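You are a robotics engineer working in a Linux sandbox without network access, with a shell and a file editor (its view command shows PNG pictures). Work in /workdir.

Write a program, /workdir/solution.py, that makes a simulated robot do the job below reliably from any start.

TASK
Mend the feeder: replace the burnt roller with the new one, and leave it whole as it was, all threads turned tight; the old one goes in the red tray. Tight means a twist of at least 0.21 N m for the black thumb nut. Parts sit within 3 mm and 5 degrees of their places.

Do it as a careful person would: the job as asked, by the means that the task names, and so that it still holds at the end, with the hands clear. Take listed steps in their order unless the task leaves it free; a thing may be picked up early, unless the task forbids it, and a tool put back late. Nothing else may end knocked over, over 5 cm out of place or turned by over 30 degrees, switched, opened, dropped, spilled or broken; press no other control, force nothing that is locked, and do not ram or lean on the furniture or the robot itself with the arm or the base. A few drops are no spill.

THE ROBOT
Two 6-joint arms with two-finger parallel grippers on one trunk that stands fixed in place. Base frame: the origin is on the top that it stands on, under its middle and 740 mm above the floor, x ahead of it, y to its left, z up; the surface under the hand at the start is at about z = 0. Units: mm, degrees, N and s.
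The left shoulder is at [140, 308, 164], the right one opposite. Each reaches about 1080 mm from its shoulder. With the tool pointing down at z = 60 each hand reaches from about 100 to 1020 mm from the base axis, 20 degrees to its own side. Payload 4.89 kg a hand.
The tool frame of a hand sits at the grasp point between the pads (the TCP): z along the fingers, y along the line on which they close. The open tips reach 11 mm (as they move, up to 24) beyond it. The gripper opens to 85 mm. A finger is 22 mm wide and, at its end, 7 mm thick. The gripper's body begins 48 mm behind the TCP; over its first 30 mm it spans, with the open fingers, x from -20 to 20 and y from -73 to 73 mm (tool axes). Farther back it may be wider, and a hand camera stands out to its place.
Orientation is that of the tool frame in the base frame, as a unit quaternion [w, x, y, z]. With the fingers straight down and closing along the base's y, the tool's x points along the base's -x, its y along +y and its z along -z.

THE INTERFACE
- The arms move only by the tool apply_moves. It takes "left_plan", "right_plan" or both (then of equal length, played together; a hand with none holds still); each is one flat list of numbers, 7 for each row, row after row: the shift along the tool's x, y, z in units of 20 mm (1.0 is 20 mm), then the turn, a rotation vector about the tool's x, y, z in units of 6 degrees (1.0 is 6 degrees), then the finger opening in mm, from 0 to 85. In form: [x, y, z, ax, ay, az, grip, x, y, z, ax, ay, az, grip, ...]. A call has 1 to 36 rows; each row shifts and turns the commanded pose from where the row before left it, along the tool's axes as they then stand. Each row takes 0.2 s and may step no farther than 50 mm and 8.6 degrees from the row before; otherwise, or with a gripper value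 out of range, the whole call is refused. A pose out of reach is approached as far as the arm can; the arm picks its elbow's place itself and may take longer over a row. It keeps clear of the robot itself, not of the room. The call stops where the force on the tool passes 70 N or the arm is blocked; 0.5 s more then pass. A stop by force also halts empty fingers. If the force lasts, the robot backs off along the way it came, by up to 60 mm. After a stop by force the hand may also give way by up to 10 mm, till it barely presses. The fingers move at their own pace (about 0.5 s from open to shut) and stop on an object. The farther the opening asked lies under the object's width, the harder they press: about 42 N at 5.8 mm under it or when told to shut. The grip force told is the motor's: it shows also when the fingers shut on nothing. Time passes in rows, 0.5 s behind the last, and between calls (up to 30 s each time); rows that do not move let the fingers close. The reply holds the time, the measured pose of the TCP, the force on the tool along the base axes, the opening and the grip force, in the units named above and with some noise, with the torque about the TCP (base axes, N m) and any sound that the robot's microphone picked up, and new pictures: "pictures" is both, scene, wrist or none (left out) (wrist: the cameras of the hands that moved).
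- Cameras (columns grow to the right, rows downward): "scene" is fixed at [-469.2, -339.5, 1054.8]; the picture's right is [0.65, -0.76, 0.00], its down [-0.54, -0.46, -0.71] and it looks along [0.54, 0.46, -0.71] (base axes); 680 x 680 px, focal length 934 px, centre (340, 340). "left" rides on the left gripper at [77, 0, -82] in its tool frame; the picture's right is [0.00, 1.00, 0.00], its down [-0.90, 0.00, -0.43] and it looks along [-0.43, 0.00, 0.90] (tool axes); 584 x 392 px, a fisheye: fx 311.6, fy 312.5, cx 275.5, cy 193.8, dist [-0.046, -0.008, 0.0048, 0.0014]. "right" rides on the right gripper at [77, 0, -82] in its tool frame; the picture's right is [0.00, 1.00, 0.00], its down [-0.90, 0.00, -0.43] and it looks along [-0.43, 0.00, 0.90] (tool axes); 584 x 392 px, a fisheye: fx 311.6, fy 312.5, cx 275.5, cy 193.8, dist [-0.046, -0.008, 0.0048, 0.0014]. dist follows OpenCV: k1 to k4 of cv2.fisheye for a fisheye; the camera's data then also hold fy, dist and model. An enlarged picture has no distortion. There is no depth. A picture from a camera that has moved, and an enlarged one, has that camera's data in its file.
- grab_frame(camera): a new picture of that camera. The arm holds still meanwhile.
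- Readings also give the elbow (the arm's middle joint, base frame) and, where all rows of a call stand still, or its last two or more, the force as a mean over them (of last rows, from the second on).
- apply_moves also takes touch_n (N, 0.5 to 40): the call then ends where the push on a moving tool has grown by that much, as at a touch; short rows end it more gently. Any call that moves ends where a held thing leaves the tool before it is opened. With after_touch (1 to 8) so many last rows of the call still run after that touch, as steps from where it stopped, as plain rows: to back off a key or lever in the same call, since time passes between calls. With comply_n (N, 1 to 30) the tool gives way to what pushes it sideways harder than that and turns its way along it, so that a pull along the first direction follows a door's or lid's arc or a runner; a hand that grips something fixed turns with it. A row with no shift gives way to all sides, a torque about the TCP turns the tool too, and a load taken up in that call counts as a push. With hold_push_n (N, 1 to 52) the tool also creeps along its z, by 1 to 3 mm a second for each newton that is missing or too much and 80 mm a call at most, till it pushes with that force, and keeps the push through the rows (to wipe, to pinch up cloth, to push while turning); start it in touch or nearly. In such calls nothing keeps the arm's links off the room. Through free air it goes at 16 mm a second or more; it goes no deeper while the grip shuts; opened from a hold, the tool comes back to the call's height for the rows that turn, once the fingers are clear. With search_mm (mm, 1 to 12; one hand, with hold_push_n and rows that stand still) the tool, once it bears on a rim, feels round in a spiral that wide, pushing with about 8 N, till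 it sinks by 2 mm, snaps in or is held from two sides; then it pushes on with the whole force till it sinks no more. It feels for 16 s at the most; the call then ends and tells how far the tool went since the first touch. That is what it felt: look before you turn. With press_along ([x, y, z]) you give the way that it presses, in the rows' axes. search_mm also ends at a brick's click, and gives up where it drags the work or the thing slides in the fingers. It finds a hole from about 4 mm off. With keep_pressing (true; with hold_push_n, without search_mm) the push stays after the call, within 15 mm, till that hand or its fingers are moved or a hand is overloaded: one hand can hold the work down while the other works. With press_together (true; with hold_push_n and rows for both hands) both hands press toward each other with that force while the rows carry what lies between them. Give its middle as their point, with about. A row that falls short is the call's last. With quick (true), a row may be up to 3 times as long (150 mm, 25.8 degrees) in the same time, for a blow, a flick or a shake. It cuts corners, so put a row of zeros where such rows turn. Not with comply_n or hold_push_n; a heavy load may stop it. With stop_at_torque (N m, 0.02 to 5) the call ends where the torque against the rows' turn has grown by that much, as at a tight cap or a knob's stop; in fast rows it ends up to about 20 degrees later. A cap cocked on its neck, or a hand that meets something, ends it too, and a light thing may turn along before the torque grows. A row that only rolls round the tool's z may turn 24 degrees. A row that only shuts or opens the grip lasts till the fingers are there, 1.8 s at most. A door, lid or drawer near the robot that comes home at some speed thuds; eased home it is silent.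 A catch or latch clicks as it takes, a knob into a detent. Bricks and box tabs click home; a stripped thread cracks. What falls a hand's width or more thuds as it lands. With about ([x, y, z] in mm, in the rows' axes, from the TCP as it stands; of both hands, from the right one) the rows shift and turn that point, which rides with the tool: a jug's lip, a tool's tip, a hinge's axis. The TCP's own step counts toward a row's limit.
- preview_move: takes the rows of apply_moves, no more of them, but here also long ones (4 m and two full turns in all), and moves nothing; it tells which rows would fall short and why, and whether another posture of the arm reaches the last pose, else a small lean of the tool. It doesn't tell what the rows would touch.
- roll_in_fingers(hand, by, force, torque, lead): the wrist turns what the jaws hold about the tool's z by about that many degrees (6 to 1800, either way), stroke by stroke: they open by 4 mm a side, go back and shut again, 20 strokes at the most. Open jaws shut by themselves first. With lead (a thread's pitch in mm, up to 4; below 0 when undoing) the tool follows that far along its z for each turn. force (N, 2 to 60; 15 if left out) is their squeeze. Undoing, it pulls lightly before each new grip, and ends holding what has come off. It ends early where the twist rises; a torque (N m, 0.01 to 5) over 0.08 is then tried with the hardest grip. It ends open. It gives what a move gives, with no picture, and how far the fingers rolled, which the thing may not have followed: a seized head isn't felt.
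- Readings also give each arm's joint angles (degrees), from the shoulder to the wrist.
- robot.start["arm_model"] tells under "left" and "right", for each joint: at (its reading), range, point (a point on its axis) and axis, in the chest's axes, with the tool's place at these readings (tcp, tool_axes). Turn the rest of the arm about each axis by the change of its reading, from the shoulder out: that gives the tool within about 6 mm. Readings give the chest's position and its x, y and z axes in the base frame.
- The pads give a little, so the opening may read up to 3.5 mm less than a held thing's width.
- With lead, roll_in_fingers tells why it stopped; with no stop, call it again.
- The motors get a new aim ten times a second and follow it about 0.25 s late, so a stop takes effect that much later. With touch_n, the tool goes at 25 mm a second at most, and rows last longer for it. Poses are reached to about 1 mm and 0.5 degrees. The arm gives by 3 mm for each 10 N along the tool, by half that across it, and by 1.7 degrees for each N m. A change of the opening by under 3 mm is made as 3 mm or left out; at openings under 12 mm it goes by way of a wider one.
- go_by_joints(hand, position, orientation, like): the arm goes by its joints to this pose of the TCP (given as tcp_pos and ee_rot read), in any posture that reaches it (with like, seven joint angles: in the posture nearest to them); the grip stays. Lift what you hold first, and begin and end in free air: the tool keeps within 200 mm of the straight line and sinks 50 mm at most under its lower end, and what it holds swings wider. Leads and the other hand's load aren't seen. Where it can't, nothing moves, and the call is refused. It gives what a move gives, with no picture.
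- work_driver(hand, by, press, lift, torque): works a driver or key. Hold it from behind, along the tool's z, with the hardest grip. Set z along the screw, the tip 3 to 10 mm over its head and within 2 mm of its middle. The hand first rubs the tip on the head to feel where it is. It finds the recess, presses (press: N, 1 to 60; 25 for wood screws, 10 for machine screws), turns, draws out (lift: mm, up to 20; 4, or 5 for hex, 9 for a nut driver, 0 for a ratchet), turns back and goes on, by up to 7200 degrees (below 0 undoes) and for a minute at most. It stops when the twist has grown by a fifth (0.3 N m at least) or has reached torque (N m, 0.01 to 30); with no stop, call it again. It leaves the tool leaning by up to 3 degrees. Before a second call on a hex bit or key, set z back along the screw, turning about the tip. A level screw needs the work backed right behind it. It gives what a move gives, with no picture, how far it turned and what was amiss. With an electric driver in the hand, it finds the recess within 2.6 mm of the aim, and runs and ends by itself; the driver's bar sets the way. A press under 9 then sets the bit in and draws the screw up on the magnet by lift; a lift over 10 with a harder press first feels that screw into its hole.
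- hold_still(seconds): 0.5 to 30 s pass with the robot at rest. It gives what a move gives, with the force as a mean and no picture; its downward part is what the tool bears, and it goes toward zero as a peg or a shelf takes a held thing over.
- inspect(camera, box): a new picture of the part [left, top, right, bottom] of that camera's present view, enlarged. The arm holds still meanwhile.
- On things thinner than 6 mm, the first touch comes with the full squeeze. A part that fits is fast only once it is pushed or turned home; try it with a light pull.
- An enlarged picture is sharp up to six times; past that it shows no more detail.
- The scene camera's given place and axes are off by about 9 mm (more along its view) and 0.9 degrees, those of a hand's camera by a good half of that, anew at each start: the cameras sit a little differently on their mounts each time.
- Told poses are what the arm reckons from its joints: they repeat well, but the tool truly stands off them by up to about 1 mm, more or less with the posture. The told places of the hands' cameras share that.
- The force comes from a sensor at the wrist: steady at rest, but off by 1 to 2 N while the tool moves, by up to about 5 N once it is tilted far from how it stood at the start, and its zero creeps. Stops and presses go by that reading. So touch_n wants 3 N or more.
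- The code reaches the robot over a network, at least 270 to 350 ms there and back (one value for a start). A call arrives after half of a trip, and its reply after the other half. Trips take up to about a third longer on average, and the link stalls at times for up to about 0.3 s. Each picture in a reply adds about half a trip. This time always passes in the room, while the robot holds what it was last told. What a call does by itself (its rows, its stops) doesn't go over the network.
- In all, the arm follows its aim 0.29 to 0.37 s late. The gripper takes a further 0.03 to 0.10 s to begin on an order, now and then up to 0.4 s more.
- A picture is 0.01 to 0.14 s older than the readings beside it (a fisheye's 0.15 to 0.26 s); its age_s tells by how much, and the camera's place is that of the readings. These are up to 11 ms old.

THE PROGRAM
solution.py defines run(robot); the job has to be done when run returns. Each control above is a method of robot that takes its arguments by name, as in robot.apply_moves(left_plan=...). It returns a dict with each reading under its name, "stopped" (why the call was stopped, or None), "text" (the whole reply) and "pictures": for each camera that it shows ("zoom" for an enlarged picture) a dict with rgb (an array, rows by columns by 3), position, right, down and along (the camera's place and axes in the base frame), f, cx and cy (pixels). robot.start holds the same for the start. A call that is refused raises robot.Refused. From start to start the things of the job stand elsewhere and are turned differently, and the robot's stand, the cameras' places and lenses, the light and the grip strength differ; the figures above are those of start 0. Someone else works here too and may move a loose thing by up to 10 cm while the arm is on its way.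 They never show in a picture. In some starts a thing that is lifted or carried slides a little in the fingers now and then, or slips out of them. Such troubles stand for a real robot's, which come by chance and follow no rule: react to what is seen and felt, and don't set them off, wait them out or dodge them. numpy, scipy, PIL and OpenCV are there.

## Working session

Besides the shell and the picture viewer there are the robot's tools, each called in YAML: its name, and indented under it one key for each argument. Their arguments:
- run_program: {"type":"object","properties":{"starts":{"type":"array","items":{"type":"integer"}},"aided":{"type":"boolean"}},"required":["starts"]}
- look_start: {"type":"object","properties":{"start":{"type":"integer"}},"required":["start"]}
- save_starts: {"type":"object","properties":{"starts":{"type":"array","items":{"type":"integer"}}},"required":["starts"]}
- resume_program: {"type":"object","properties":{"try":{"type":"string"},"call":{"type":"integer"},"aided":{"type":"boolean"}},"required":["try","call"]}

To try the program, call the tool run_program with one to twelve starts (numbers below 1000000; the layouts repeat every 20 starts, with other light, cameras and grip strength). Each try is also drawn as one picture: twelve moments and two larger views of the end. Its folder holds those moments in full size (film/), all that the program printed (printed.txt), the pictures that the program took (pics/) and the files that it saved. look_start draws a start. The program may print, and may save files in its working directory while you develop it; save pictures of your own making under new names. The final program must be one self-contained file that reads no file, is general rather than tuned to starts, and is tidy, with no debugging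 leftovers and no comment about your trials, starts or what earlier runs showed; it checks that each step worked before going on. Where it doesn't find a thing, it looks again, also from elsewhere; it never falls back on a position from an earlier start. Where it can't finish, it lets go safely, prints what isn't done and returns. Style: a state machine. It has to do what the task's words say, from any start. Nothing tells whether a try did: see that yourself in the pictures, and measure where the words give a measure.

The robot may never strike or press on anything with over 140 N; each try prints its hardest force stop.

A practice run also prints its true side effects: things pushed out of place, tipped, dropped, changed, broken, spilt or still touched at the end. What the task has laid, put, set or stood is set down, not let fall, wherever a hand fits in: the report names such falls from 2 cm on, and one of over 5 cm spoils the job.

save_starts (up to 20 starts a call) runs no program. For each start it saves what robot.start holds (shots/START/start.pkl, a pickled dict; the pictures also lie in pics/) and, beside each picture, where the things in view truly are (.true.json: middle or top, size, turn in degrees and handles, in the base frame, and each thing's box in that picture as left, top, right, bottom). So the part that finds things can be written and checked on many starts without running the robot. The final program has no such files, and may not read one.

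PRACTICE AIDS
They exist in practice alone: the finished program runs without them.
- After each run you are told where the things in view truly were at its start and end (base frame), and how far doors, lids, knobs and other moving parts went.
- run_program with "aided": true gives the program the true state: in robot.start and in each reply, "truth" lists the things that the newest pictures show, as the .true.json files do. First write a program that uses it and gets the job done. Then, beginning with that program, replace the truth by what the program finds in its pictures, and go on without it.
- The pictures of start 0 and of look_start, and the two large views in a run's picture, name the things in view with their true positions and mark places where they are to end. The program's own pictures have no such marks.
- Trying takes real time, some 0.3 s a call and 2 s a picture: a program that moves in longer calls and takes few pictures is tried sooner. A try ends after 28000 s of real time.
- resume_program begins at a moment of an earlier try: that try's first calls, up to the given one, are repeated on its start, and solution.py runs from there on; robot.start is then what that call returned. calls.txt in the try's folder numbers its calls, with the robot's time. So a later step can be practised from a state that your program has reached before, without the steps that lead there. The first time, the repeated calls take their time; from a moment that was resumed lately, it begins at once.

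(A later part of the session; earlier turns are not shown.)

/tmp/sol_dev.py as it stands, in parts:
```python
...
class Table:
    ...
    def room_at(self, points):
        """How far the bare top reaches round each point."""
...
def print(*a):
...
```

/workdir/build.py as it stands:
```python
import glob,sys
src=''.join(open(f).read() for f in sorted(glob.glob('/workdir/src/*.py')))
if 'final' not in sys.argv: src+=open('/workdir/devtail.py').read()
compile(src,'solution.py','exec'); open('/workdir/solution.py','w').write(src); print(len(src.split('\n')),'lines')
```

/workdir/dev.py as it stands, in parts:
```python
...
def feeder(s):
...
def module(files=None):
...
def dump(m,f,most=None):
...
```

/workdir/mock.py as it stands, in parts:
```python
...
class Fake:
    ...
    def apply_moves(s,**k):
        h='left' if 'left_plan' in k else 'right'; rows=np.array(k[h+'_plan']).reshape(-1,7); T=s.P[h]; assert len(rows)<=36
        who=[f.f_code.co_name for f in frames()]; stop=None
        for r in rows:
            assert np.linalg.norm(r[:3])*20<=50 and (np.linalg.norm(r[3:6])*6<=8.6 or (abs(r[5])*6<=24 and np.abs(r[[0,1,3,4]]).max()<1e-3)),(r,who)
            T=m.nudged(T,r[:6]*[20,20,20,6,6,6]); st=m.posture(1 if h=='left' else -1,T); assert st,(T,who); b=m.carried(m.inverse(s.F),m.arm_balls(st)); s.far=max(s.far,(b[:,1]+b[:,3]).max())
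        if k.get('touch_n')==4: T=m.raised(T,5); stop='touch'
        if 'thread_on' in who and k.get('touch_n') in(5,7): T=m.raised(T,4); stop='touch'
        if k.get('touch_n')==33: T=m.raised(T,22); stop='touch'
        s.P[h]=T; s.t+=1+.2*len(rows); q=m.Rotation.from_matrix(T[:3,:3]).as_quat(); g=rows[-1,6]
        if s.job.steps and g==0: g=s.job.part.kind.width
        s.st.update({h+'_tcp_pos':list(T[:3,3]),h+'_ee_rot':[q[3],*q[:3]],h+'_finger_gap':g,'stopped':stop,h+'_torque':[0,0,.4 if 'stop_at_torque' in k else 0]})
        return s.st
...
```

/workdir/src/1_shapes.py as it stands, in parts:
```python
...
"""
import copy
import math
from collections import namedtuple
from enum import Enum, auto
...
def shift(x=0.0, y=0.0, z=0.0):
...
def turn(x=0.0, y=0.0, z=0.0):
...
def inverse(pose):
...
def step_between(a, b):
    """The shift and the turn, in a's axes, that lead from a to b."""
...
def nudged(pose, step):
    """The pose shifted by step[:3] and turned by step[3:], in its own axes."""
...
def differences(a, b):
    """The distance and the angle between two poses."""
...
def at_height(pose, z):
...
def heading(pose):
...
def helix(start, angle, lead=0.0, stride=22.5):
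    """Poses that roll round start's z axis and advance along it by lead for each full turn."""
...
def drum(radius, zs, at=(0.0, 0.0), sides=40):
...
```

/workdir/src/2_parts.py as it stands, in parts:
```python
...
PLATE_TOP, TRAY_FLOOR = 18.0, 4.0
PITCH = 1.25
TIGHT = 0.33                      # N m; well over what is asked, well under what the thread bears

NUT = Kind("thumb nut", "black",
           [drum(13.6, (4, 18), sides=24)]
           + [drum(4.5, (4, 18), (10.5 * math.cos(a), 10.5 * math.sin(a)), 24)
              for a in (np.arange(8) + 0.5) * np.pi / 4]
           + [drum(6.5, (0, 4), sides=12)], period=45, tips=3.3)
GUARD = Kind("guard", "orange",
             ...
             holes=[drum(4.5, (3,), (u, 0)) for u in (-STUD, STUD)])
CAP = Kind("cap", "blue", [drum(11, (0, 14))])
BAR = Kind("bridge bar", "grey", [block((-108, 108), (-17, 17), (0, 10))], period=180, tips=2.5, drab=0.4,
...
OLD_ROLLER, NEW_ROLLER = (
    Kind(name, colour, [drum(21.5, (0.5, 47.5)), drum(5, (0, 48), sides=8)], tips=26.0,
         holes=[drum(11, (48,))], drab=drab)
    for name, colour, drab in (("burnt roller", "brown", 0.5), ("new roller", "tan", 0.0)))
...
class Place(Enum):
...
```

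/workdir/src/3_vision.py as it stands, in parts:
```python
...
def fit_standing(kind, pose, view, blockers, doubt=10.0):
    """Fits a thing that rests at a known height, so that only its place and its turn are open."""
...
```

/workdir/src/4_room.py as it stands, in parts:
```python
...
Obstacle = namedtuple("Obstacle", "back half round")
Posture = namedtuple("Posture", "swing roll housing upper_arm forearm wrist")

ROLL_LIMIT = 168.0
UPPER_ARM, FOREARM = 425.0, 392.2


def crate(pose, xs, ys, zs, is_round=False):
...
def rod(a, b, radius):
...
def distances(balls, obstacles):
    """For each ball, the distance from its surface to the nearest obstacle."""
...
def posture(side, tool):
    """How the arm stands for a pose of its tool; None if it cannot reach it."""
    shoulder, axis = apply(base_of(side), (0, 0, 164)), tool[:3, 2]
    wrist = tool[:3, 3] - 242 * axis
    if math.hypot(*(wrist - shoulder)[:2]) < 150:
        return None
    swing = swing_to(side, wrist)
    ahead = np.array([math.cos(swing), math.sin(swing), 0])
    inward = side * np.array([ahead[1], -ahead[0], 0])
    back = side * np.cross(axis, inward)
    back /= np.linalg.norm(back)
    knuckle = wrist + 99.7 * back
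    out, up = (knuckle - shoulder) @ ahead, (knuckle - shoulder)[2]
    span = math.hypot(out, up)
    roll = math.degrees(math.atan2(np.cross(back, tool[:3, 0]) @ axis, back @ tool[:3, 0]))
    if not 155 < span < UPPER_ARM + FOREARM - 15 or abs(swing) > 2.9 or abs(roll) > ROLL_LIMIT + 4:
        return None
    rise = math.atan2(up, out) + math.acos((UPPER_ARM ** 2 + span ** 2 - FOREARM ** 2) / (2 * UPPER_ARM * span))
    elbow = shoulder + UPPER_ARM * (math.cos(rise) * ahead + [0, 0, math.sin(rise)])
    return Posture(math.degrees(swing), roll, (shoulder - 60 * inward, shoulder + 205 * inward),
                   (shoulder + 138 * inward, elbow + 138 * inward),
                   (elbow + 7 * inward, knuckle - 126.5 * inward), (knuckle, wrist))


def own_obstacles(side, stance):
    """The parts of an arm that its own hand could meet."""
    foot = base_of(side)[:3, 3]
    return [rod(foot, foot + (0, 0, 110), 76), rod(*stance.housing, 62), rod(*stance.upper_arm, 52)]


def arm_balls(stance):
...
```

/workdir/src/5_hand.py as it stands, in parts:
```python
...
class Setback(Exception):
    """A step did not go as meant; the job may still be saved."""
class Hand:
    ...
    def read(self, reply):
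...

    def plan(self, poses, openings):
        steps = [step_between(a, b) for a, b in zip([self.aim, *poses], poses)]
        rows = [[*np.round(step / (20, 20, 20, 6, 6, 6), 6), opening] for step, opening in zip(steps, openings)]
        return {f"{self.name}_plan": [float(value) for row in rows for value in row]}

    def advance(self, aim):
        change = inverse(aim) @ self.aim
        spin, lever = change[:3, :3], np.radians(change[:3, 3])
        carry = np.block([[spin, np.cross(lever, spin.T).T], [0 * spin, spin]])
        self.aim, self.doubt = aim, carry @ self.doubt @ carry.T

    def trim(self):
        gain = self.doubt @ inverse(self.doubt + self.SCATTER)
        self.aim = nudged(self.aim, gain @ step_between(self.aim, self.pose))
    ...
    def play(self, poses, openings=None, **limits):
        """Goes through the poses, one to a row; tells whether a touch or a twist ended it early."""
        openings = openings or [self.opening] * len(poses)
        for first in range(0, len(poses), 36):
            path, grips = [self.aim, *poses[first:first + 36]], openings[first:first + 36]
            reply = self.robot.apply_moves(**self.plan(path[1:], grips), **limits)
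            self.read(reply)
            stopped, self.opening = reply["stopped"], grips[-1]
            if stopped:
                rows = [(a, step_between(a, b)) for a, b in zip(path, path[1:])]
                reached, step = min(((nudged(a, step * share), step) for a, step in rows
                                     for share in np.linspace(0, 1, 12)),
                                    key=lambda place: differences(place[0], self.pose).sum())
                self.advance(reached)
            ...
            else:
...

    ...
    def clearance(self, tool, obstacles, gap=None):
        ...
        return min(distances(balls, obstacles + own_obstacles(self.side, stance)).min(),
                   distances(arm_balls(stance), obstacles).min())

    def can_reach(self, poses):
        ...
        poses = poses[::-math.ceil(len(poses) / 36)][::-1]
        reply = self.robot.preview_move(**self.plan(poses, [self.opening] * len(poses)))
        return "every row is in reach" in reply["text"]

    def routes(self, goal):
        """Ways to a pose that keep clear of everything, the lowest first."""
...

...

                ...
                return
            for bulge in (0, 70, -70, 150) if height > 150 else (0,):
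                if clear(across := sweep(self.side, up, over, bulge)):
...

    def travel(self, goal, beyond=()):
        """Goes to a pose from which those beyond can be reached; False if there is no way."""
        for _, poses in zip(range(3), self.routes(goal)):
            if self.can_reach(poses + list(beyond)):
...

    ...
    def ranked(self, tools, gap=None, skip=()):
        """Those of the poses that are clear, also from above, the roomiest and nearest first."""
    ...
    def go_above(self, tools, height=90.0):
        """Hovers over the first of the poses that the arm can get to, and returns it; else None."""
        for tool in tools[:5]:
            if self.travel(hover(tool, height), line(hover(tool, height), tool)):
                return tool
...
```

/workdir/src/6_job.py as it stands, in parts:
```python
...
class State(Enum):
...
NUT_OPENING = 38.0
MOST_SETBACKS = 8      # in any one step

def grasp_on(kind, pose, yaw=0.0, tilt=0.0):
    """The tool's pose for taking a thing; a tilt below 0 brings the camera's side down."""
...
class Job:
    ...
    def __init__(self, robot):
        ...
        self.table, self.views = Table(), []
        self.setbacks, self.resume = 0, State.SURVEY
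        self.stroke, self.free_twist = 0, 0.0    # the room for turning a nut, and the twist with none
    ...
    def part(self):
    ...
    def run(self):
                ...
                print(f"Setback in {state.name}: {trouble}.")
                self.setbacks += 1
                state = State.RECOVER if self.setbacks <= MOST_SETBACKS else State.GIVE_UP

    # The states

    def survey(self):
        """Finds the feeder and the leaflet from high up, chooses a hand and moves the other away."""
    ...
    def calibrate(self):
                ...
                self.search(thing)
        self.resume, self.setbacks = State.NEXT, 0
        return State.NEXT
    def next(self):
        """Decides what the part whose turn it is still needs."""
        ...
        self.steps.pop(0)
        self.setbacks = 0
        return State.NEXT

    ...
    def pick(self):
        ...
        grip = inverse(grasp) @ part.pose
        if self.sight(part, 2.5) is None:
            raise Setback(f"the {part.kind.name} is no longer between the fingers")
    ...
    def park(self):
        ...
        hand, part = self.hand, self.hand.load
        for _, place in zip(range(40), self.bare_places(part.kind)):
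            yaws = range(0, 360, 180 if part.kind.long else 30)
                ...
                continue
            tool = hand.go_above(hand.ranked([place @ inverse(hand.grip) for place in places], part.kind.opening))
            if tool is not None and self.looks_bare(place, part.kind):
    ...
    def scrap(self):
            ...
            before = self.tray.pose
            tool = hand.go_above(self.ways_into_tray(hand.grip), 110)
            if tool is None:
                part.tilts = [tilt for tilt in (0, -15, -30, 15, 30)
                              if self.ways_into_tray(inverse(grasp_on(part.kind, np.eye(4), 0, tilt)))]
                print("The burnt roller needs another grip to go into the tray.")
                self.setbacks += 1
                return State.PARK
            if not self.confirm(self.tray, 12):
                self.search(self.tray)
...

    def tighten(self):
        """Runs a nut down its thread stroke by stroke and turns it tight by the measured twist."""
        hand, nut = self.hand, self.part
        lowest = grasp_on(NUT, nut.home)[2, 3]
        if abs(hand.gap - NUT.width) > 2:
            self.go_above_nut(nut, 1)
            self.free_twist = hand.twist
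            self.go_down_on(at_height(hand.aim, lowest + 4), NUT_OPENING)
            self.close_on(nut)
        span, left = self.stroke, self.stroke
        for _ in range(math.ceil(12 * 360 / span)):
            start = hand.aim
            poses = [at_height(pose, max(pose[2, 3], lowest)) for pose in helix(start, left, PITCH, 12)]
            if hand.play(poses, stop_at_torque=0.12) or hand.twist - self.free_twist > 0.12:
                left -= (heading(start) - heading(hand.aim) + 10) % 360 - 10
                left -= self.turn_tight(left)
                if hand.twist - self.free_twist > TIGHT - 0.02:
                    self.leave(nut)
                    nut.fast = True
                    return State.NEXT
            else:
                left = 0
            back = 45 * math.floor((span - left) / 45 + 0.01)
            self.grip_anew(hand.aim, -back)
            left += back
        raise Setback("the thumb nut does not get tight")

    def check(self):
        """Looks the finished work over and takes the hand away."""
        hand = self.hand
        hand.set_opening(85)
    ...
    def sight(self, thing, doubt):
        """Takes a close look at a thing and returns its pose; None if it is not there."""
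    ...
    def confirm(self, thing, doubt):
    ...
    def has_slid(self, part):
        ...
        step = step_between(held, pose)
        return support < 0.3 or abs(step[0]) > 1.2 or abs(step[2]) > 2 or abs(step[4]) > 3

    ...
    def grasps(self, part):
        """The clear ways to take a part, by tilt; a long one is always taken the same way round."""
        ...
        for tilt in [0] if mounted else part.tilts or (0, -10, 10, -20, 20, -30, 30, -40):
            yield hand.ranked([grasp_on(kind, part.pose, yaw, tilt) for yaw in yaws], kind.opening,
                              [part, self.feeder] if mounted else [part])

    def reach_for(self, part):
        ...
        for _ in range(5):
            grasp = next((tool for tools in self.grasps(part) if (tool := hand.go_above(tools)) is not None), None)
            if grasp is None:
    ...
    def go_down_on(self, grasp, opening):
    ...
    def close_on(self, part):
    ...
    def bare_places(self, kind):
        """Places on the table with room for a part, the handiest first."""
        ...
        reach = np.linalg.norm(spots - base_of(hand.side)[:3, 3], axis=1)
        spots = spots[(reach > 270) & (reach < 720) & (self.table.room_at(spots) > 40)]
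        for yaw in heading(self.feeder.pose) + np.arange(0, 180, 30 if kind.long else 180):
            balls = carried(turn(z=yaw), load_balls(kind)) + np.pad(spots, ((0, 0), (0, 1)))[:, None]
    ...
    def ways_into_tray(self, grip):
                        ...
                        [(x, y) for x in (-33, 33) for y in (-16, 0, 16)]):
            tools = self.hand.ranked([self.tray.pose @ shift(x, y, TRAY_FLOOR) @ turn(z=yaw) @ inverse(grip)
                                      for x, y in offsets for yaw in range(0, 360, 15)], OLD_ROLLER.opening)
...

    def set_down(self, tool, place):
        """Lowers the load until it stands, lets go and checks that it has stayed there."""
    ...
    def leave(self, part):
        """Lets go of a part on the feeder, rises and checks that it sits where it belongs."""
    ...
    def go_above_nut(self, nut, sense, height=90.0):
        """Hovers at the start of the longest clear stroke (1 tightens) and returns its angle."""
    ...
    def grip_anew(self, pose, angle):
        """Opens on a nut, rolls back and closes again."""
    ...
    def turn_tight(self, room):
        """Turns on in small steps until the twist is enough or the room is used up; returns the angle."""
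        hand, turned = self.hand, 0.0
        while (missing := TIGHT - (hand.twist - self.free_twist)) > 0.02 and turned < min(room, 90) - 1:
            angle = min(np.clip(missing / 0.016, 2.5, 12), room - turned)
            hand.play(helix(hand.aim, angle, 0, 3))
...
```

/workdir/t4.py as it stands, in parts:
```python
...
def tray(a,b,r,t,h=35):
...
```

```bash
cd /workdir && cat > ed.py <<'EOF'
def sub(f, a, b, n=1):
    s=open(f).read(); assert s.count(a)>=1, (f,a[:60])
    if n==1: assert s.count(a)==1,(f,a[:60],s.count(a))
    open(f,'w').write(s.replace(a,b))
def between(f,a,b,new):
    s=open(f).read(); i=s.index(a); j=s.index(b,i); open(f,'w').write(s[:i]+new+s[j:])
G='src/1_shapes.py'; P='src/2_parts.py'; V='src/3_vision.py'; R='src/4_room.py'; H='src/5_hand.py'; J='src/6_job.py'
EOF
python3 - <<'EOF'
from ed import *
sub(P,'''+ [drum(6.5, (0, 4), sides=12)], period=45, tips=3.3)''','''+ [drum(6.5, (0, 4), sides=12)], period=45, tips=3.3, holes=[drum(4.2, (18,))], drab=0.3)''')
sub(P,'''[drum(11, (0, 14))])''','''[np.vstack([drum(11, (0, 10)), drum(10.5, (14,))])], drab=0.3)''')
sub(R,'rod(*stance.housing, 62), rod(*stance.upper_arm, 52)]','rod(*stance.housing, 72), rod(*stance.upper_arm, 68)]')
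between(H,'    def plan(self','    def advance(','''    def plan(self, poses, openings):
        """The rows that lead through the poses, rounded as the robot rounds them, and their true path."""
        path, rows = [self.aim], []
        for pose, opening in zip(poses, openings):
            step = step_between(path[-1], pose)
            if abs(step[5]) > 8.5:
                step[[0, 1, 3, 4]] = 0
            step = np.append(step[:3].round(1), step[3:].round(2))
            rows += [*step / (20, 20, 20, 6, 6, 6), opening]
            path.append(nudged(path[-1], step))
        return {f"{self.name}_plan": [float(value) for value in rows]}, path

''')
sub(H,'''self.aim, self.doubt = aim, carry @ self.doubt @ carry.T''','''self.aim, self.doubt = aim, carry @ self.doubt @ carry.T + 0.02 * self.SCATTER''')
sub(H,'''            path, grips = [self.aim, *poses[first:first + 36]], openings[first:first + 36]
            reply = self.robot.apply_moves(**self.plan(path[1:], grips), **limits)
            self.read(reply)
            stopped, self.opening = reply["stopped"], grips[-1]
''','''            rows, path = self.plan(poses[first:first + 36], openings[first:])
            reply = self.robot.apply_moves(**rows, **limits)
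            self.read(reply)
            stopped, self.opening = reply["stopped"], openings[first:first + 36][-1]
''')
sub(H,'''                rows = [(a, step_between(a, b)) for a, b in zip(path, path[1:])]
                reached, step = min(((nudged(a, step * share), step) for a, step in rows
''','''                legs = [(a, step_between(a, b)) for a, b in zip(path, path[1:])]
                reached, step = min(((nudged(a, step * share), step) for a, step in legs
''')
sub(H,'''**self.plan(poses, [self.opening] * len(poses)))''','''**self.plan(poses, [self.opening] * len(poses))[0])''')
# bounded state machine
sub(J,'''MOST_SETBACKS = 8      # in any one step''','''PATIENCE = 40          # states that any one step may take''')
sub(J,'''self.setbacks, self.resume = 0, State.SURVEY''','''self.effort, self.resume = 0, State.SURVEY''')
sub(J,'''                self.setbacks += 1
                state = State.RECOVER if self.setbacks <= MOST_SETBACKS else State.GIVE_UP
''','''                state = State.RECOVER
            self.effort += 1
            if self.effort > PATIENCE and state is not State.DONE:
                state = State.GIVE_UP
''')
sub(J,'self.resume, self.setbacks = State.NEXT, 0','self.resume, self.effort = State.NEXT, 0')
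sub(J,'''        self.setbacks = 0
''','''        self.effort = 0
''')
between(J,'''            tool = hand.go_above(self.ways_into_tray(hand.grip), 110)''','''            if not self.confirm(self.tray, 12):''','''            tool = hand.go_above(self.ways_into_tray(hand.grip), 110)
            if tool is None:
                part.tilts = [tilt for tilt in (0, -15, -30, 15, 30)
                              if differences(grip := inverse(grasp_on(part.kind, np.eye(4), 0, tilt)), hand.grip)[1] > 5
                              and next(self.ways_into_tray(grip), None) is not None]
                print("The burnt roller needs another grip to go into the tray.")
                return State.PARK
''')
between(J,'''            tools = self.hand.ranked([self.tray.pose @ shift(x, y, TRAY_FLOOR)''','''    def set_down(''','''            yield from self.hand.ranked([self.tray.pose @ shift(x, y, TRAY_FLOOR) @ turn(z=yaw) @ inverse(grip)
                                         for x, y in offsets for yaw in range(0, 360, 15)], OLD_ROLLER.opening)[:4]

''')
sub(H,'''        for tool in tools[:5]:
            if self.travel(hover''','''        for tool in itertools.islice(tools, 16):
            if self.travel(hover''')
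sub(G,'import copy\n','import copy\nimport itertools\n')
sub(H,'''        for _, poses in zip(range(3), self.routes(goal)):''','''        for poses in itertools.islice(self.routes(goal), 3):''')
sub(J,'''for _, place in zip(range(40), self.bare_places(part.kind)):''','''for place in itertools.islice(self.bare_places(part.kind), 40):''')
sub(J,'''tool = hand.go_above(hand.ranked([place @ inverse(hand.grip) for place in places], part.kind.opening))''','''tool = hand.go_above(hand.ranked([place @ inverse(hand.grip) for place in places], part.kind.opening)[:3])''')
sub(J,'''            grasp = next((tool for tools in self.grasps(part) if (tool := hand.go_above(tools)) is not None), None)''','''            grasp = hand.go_above(self.grasps(part))''')
sub(J,'''            yield hand.ranked([grasp_on(kind, part.pose, yaw, tilt) for yaw in yaws], kind.opening,
                              [part, self.feeder] if mounted else [part])''','''            yield from hand.ranked([grasp_on(kind, part.pose, yaw, tilt) for yaw in yaws], kind.opening,
                                   [part, self.feeder] if mounted else [part])[:3]''')
sub(J,'''        if self.sight(part, 2.5) is None:''','''        if part.place is not Place.FEEDER and self.sight(part, 2.5) is None:''')
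sub(J,'''abs(step[0]) > 1.2 or abs(step[2]) > 2 or abs(step[4]) > 3''','''abs(step[0]) > 1.5 or abs(step[2]) > 2.5 or abs(step[4]) > 3''')
between(J,'''    def tighten(self):''','''    def check(self):''','''    def tighten(self):
        """Runs a nut down its thread, slowly for the last of it, and turns it tight by the measured twist."""
        hand, nut = self.hand, self.part
        seat = grasp_on(NUT, nut.home)
        if abs(hand.gap - NUT.width) > 2:
            self.go_above_nut(nut, 1)
            self.free_twist = hand.twist
            self.go_down_on(at_height(hand.aim, seat[2, 3] + 0.5), NUT_OPENING)
            self.close_on(nut)
        left = self.stroke
        for _ in range(math.ceil(12 * 360 / self.stroke)):
            start = hand.aim
            far = start[2, 3] - PITCH * left / 360 > seat[2, 3] + 0.8
            poses = [at_height(pose, max(pose[2, 3], seat[2, 3]))
                     for pose in helix(start, left, PITCH, 22.5 if far else 5)]
            if hand.play(poses, stop_at_torque=0.1) or hand.twist - self.free_twist > 0.1:
                left -= (heading(start) - heading(hand.aim) + 10) % 360 - 10
                left -= self.turn_tight(left)
                if hand.twist - self.free_twist > TIGHT:
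                    self.leave(nut)
                    nut.fast = True
                    return State.NEXT
            else:
                left = 0
            back = 45 * math.floor((self.stroke - left) / 45 + 0.01)
            self.grip_anew(shift(*(seat - hand.aim)[:2, 3]) @ hand.aim, -back)
            left += back
        raise Setback("the thumb nut does not get tight")

''')
sub(J,'''while (missing := TIGHT - (hand.twist - self.free_twist)) > 0.02 and turned < min(room, 90) - 1:
            angle = min(np.clip(missing / 0.016, 2.5, 12), room - turned)''','''while (missing := TIGHT - (hand.twist - self.free_twist)) >= 0 and turned < min(room, 90) - 1:
            angle = min(np.clip(missing / 0.035, 2.5, 8), room - turned)''')
sub(P,'TIGHT = 0.33 ','TIGHT = 0.30 ')
sub('mock.py',"h+'_torque':[0,0,.4 if 'stop_at_torque' in k else 0]","h+'_torque':[0,0,.4 if 'stop_at_torque' in k and T[2,3]<118.6 else 0]")
EOF
python3 - <<'EOF'
from dev import *
m=module()
for f in sorted(glob.glob('runs/012_start[015]/f*confirm_nut.pkl'))[::3]:
    v,K,p0,p,b=dump(m,f,5); r=m.fit_standing(K,p0,v,b,12); print(f[9:],round(r[1],2),np.round(m.step_between(p0,r[0]),1),end=' | ')
EOF
python3 build.py; for k in "0 1 4 5 9" "7 13 16 18 19"; do python3 mock.py $k > /tmp/mock_${k%% *}.txt 2>&1 & done; wait; cat /tmp/mock_0.txt /tmp/mock_7.txt | cut -c1-250
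```

```text
start0/f003_confirm_nut.pkl 0.97 [ 0.4  0.1  0.   0.   0.  22.6] | start0/f047_confirm_nut.pkl 0.99 [-0.7 -1.3  0.   0.   0.   2.3] | start0/f054_confirm_nut.pkl 0.98 [ 0.4 -0.   0.   0.   0.  -0.6] | start0/f060_confirm_nut.pkl 0.96 [ 0.  -0.1  0.   0.   0.  -0.3] | start0/f066_confirm_nut.pkl 0.97 [0.  0.1 0.  0.  0.  0.1] | start5/f005_confirm_nut.pkl 0.95 [  0.2  -1.3   0.    0.    0.  -22.5] | start5/f055_confirm_nut.pkl 0.93 [-0.5 -0.5  0.   0.   0.  -0.4] | start5/f061_confirm_nut.pkl 0.92 [-0.1  0.1  0.   0.   0.  -0. ] | start5/f067_confirm_nut.pkl 0.93 [ 0.  -0.1  0.   0.   0.   0.2] | 1603 lines
0 597s cpu 13s wall 285 arm 253 rest [ 388 -331] nut[-50,110] nut[89,-110] guard[249,90] cap[-190,109] cap[190,9] bar[-269,49] collar[-109,130] roller[227,-113] roller[109,-197]tilt20 []
1 579s cpu 12s wall 502 arm 498 rest [322 297] nut[39,121] nut[-31,107] guard[279,-118] cap[110,107] cap[-116,107] bar[-243,-217] collar[-186,64] roller[223,41] []
Traceback (most recent call last):
  File "/workdir/mock.py", line 47, in <module>
    for k in (map(int,sys.argv[1:]) if len(sys.argv)>1 else range(20)): test(k)
                                                                        ~~~~^^^
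  File "/workdir/mock.py", line 45, in test
    t=time.time(); J.run()
                   ~~~~~^^
  File "fd", line 981, in run
  File "fd", line 1153, in scrap
  File "/workdir/mock.py", line 43, in set_down
    def set_down(tool,place): parks.append(f"{J.hand.load.kind.name.split()[-1]}{np.int32(m.apply(m.inverse(F),tool[:3,3])[:2]).tolist()}"+(f'tilt{180-m.lean_of(tool):.0f}' if m.lean_of(tool)<178 else '')); sd(tool,place)
                                                                                                                                                                                                               ~~^^^^^^^^^^^^
  File "fd", line 1460, in set_down
  File "fd", line 797, in move
  File "fd", line 773, in play
  File "/workdir/mock.py", line 17, in apply_moves
    T=m.nudged(T,r[:6]*[20,20,20,6,6,6]); st=m.posture(1 if h=='left' else -1,T); assert st,(T,who); b=m.carried(m.inverse(s.F),m.arm_balls(st)); s.far=max(s.far,(b[:,1]+b[:,3]).max())
                                                                                         ^^
AssertionError: (array([[-6.42734078e-01, -7.66089358e-01, -2.60689603e-05,
         2.71436380e+02],
       [-7.66089357e-01,  6.42734074e-01,  8.81764406e-05,
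        -3.35321427e+02],
       [-5.07956238e-05,  7.66451562e-05, -9.99999996e-01,
         5.10728989e+01],
       [ 0.00000000e+00,  0.00000000e+00,  0.00000000e+00,
         1.00000000e+00]]), ['frames', 'apply_moves', 'play', 'move', 'set_down', 'set_down', 'scrap', 'run', 'test', '<module>'])
7 581s cpu 16s wall 502 arm 497 rest [322 297] nut[10,107] nut[-60,121] guard[208,135] cap[-145,121] cap[-230,121] bar[208,-203] collar[-244,-62] roller[215,-69] []
13 562s cpu 13s wall 322 arm 317 rest [ 446 -523] nut[-9,150] nut[90,130] guard[-210,10] cap[-110,149] cap[-110,-129] bar[190,-170] collar[-69,-189] roller[263,26] []
16 553s cpu 14s wall 347 arm 343 rest [ 446 -523] nut[10,150] nut[-30,-129] guard[190,129] cap[-90,129] cap[29,-109] bar[-129,210] collar[69,109] roller[159,-119] []
18 532s cpu 21s wall 502 arm 497 rest [322 297] nut[12,107] nut[-101,-147] guard[210,79] cap[-228,149] cap[-200,-189] bar[365,-48] collar[-129,-232] roller[252,149] roller[166,-78]tilt15 roller[-300,-178]tilt10 roller[-299,-175] roller[-298,-175] rol
19 564s cpu 12s wall 340 arm 335 rest [446 523] nut[10,130] nut[29,-130] guard[-210,-9] cap[-89,130] cap[90,109] bar[-209,190] collar[109,-130] roller[249,0] []
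```

```bash
cd /workdir && python3 - <<'EOF'
from ed import *
sub(R,'"swing roll housing','"swing roll span housing')
sub(R,'if not 155 < span','if not 122 < span')
sub(R,'Posture(math.degrees(swing), roll, (','Posture(math.degrees(swing), roll, span, (')
sub(R,'''UPPER_ARM, FOREARM = 425.0, 392.2
''','''UPPER_ARM, FOREARM = 425.0, 392.2
TIGHTEST_FOLD = 153.0    # the wrist comes no nearer to the shoulder than this
''')
sub(H,'''distances(arm_balls(stance), obstacles).min())''','''distances(arm_balls(stance), obstacles).min(), stance.span - TIGHTEST_FOLD)''')
EOF
sed -i 's/\[:4\])$/[:4],sep=" ")/' mock.py; python3 mock.py 18 4 | sed 's/roller\[-29[0-9],-17[0-9]\] //g' | cut -c1-700
```

```text
18 533s cpu 23s wall 502 arm 497 rest [322 297] nut[12,107] nut[-101,-147] guard[210,79] cap[-228,149] cap[-200,-189] bar[365,-48] collar[-129,-232] roller[252,149] roller[166,-78]tilt15 roller[-300,-178]tilt10 ['The burnt roller needs another grip to go into the tray.', 'Setback in MOUNT: there is no way to the feeder.', 'Setback in MOUNT: there is no way to the feeder.', 'Setback in MOUNT: there is no way to the feeder.']
4 561s cpu 15s wall 351 arm 346 rest [460 419] nut[-10,-149] nut[-29,110] guard[-210,-9] cap[-69,-109] cap[-109,110] bar[229,130] collar[-129,-109] roller[219,13] []
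```

```bash
cd /workdir && python3 - <<'EOF'
from ed import *
sub(J,'''        spots = spots[(reach > 270) & (reach < 720) & (self.table.room_at(spots) > 40)]
''','''        past_trunk = np.linalg.norm(np.linspace(spots, self.feeder.pose[:3, 3], 12), axis=2).min(0)
        spots = spots[(reach > 270) & (reach < 720) & (past_trunk > 150) & (self.table.room_at(spots) > 40)]
''')
sub(H,'(0, 70, -70, 150) if','(0, 70, -70, 150, -150) if')
EOF
python3 build.py; for k in "0 1 2 3 4 5 6 7 8 9" "10 11 12 13 14 15 16 17 18 19"; do python3 mock.py $k > /tmp/mock_${k%% *}.txt 2>&1 & done; wait; cat /tmp/mock_0.txt /tmp/mock_10.txt | sed 's/wall.*\] nut/nut/' | cut -c1-270 | grep -v "\[\]$"
```

```text
1605 lines
11 597s cpu 16s nut[-109,150] guard[-210,-10] cap[90,129] cap[-69,-109] bar[269,129] collar[-129,-109] roller[-210,190] roller[233,-26]tilt15 ['The burnt roller needs another grip to go into the tray.']
18 645s cpu 19s nut[-101,-147] guard[210,79] cap[-157,-232] cap[252,149] bar[365,-48] collar[337,121] roller[408,-203] roller[166,-78]tilt15 roller[411,-201]tilt10 ['The burnt roller needs another grip to go into the tray.']
```

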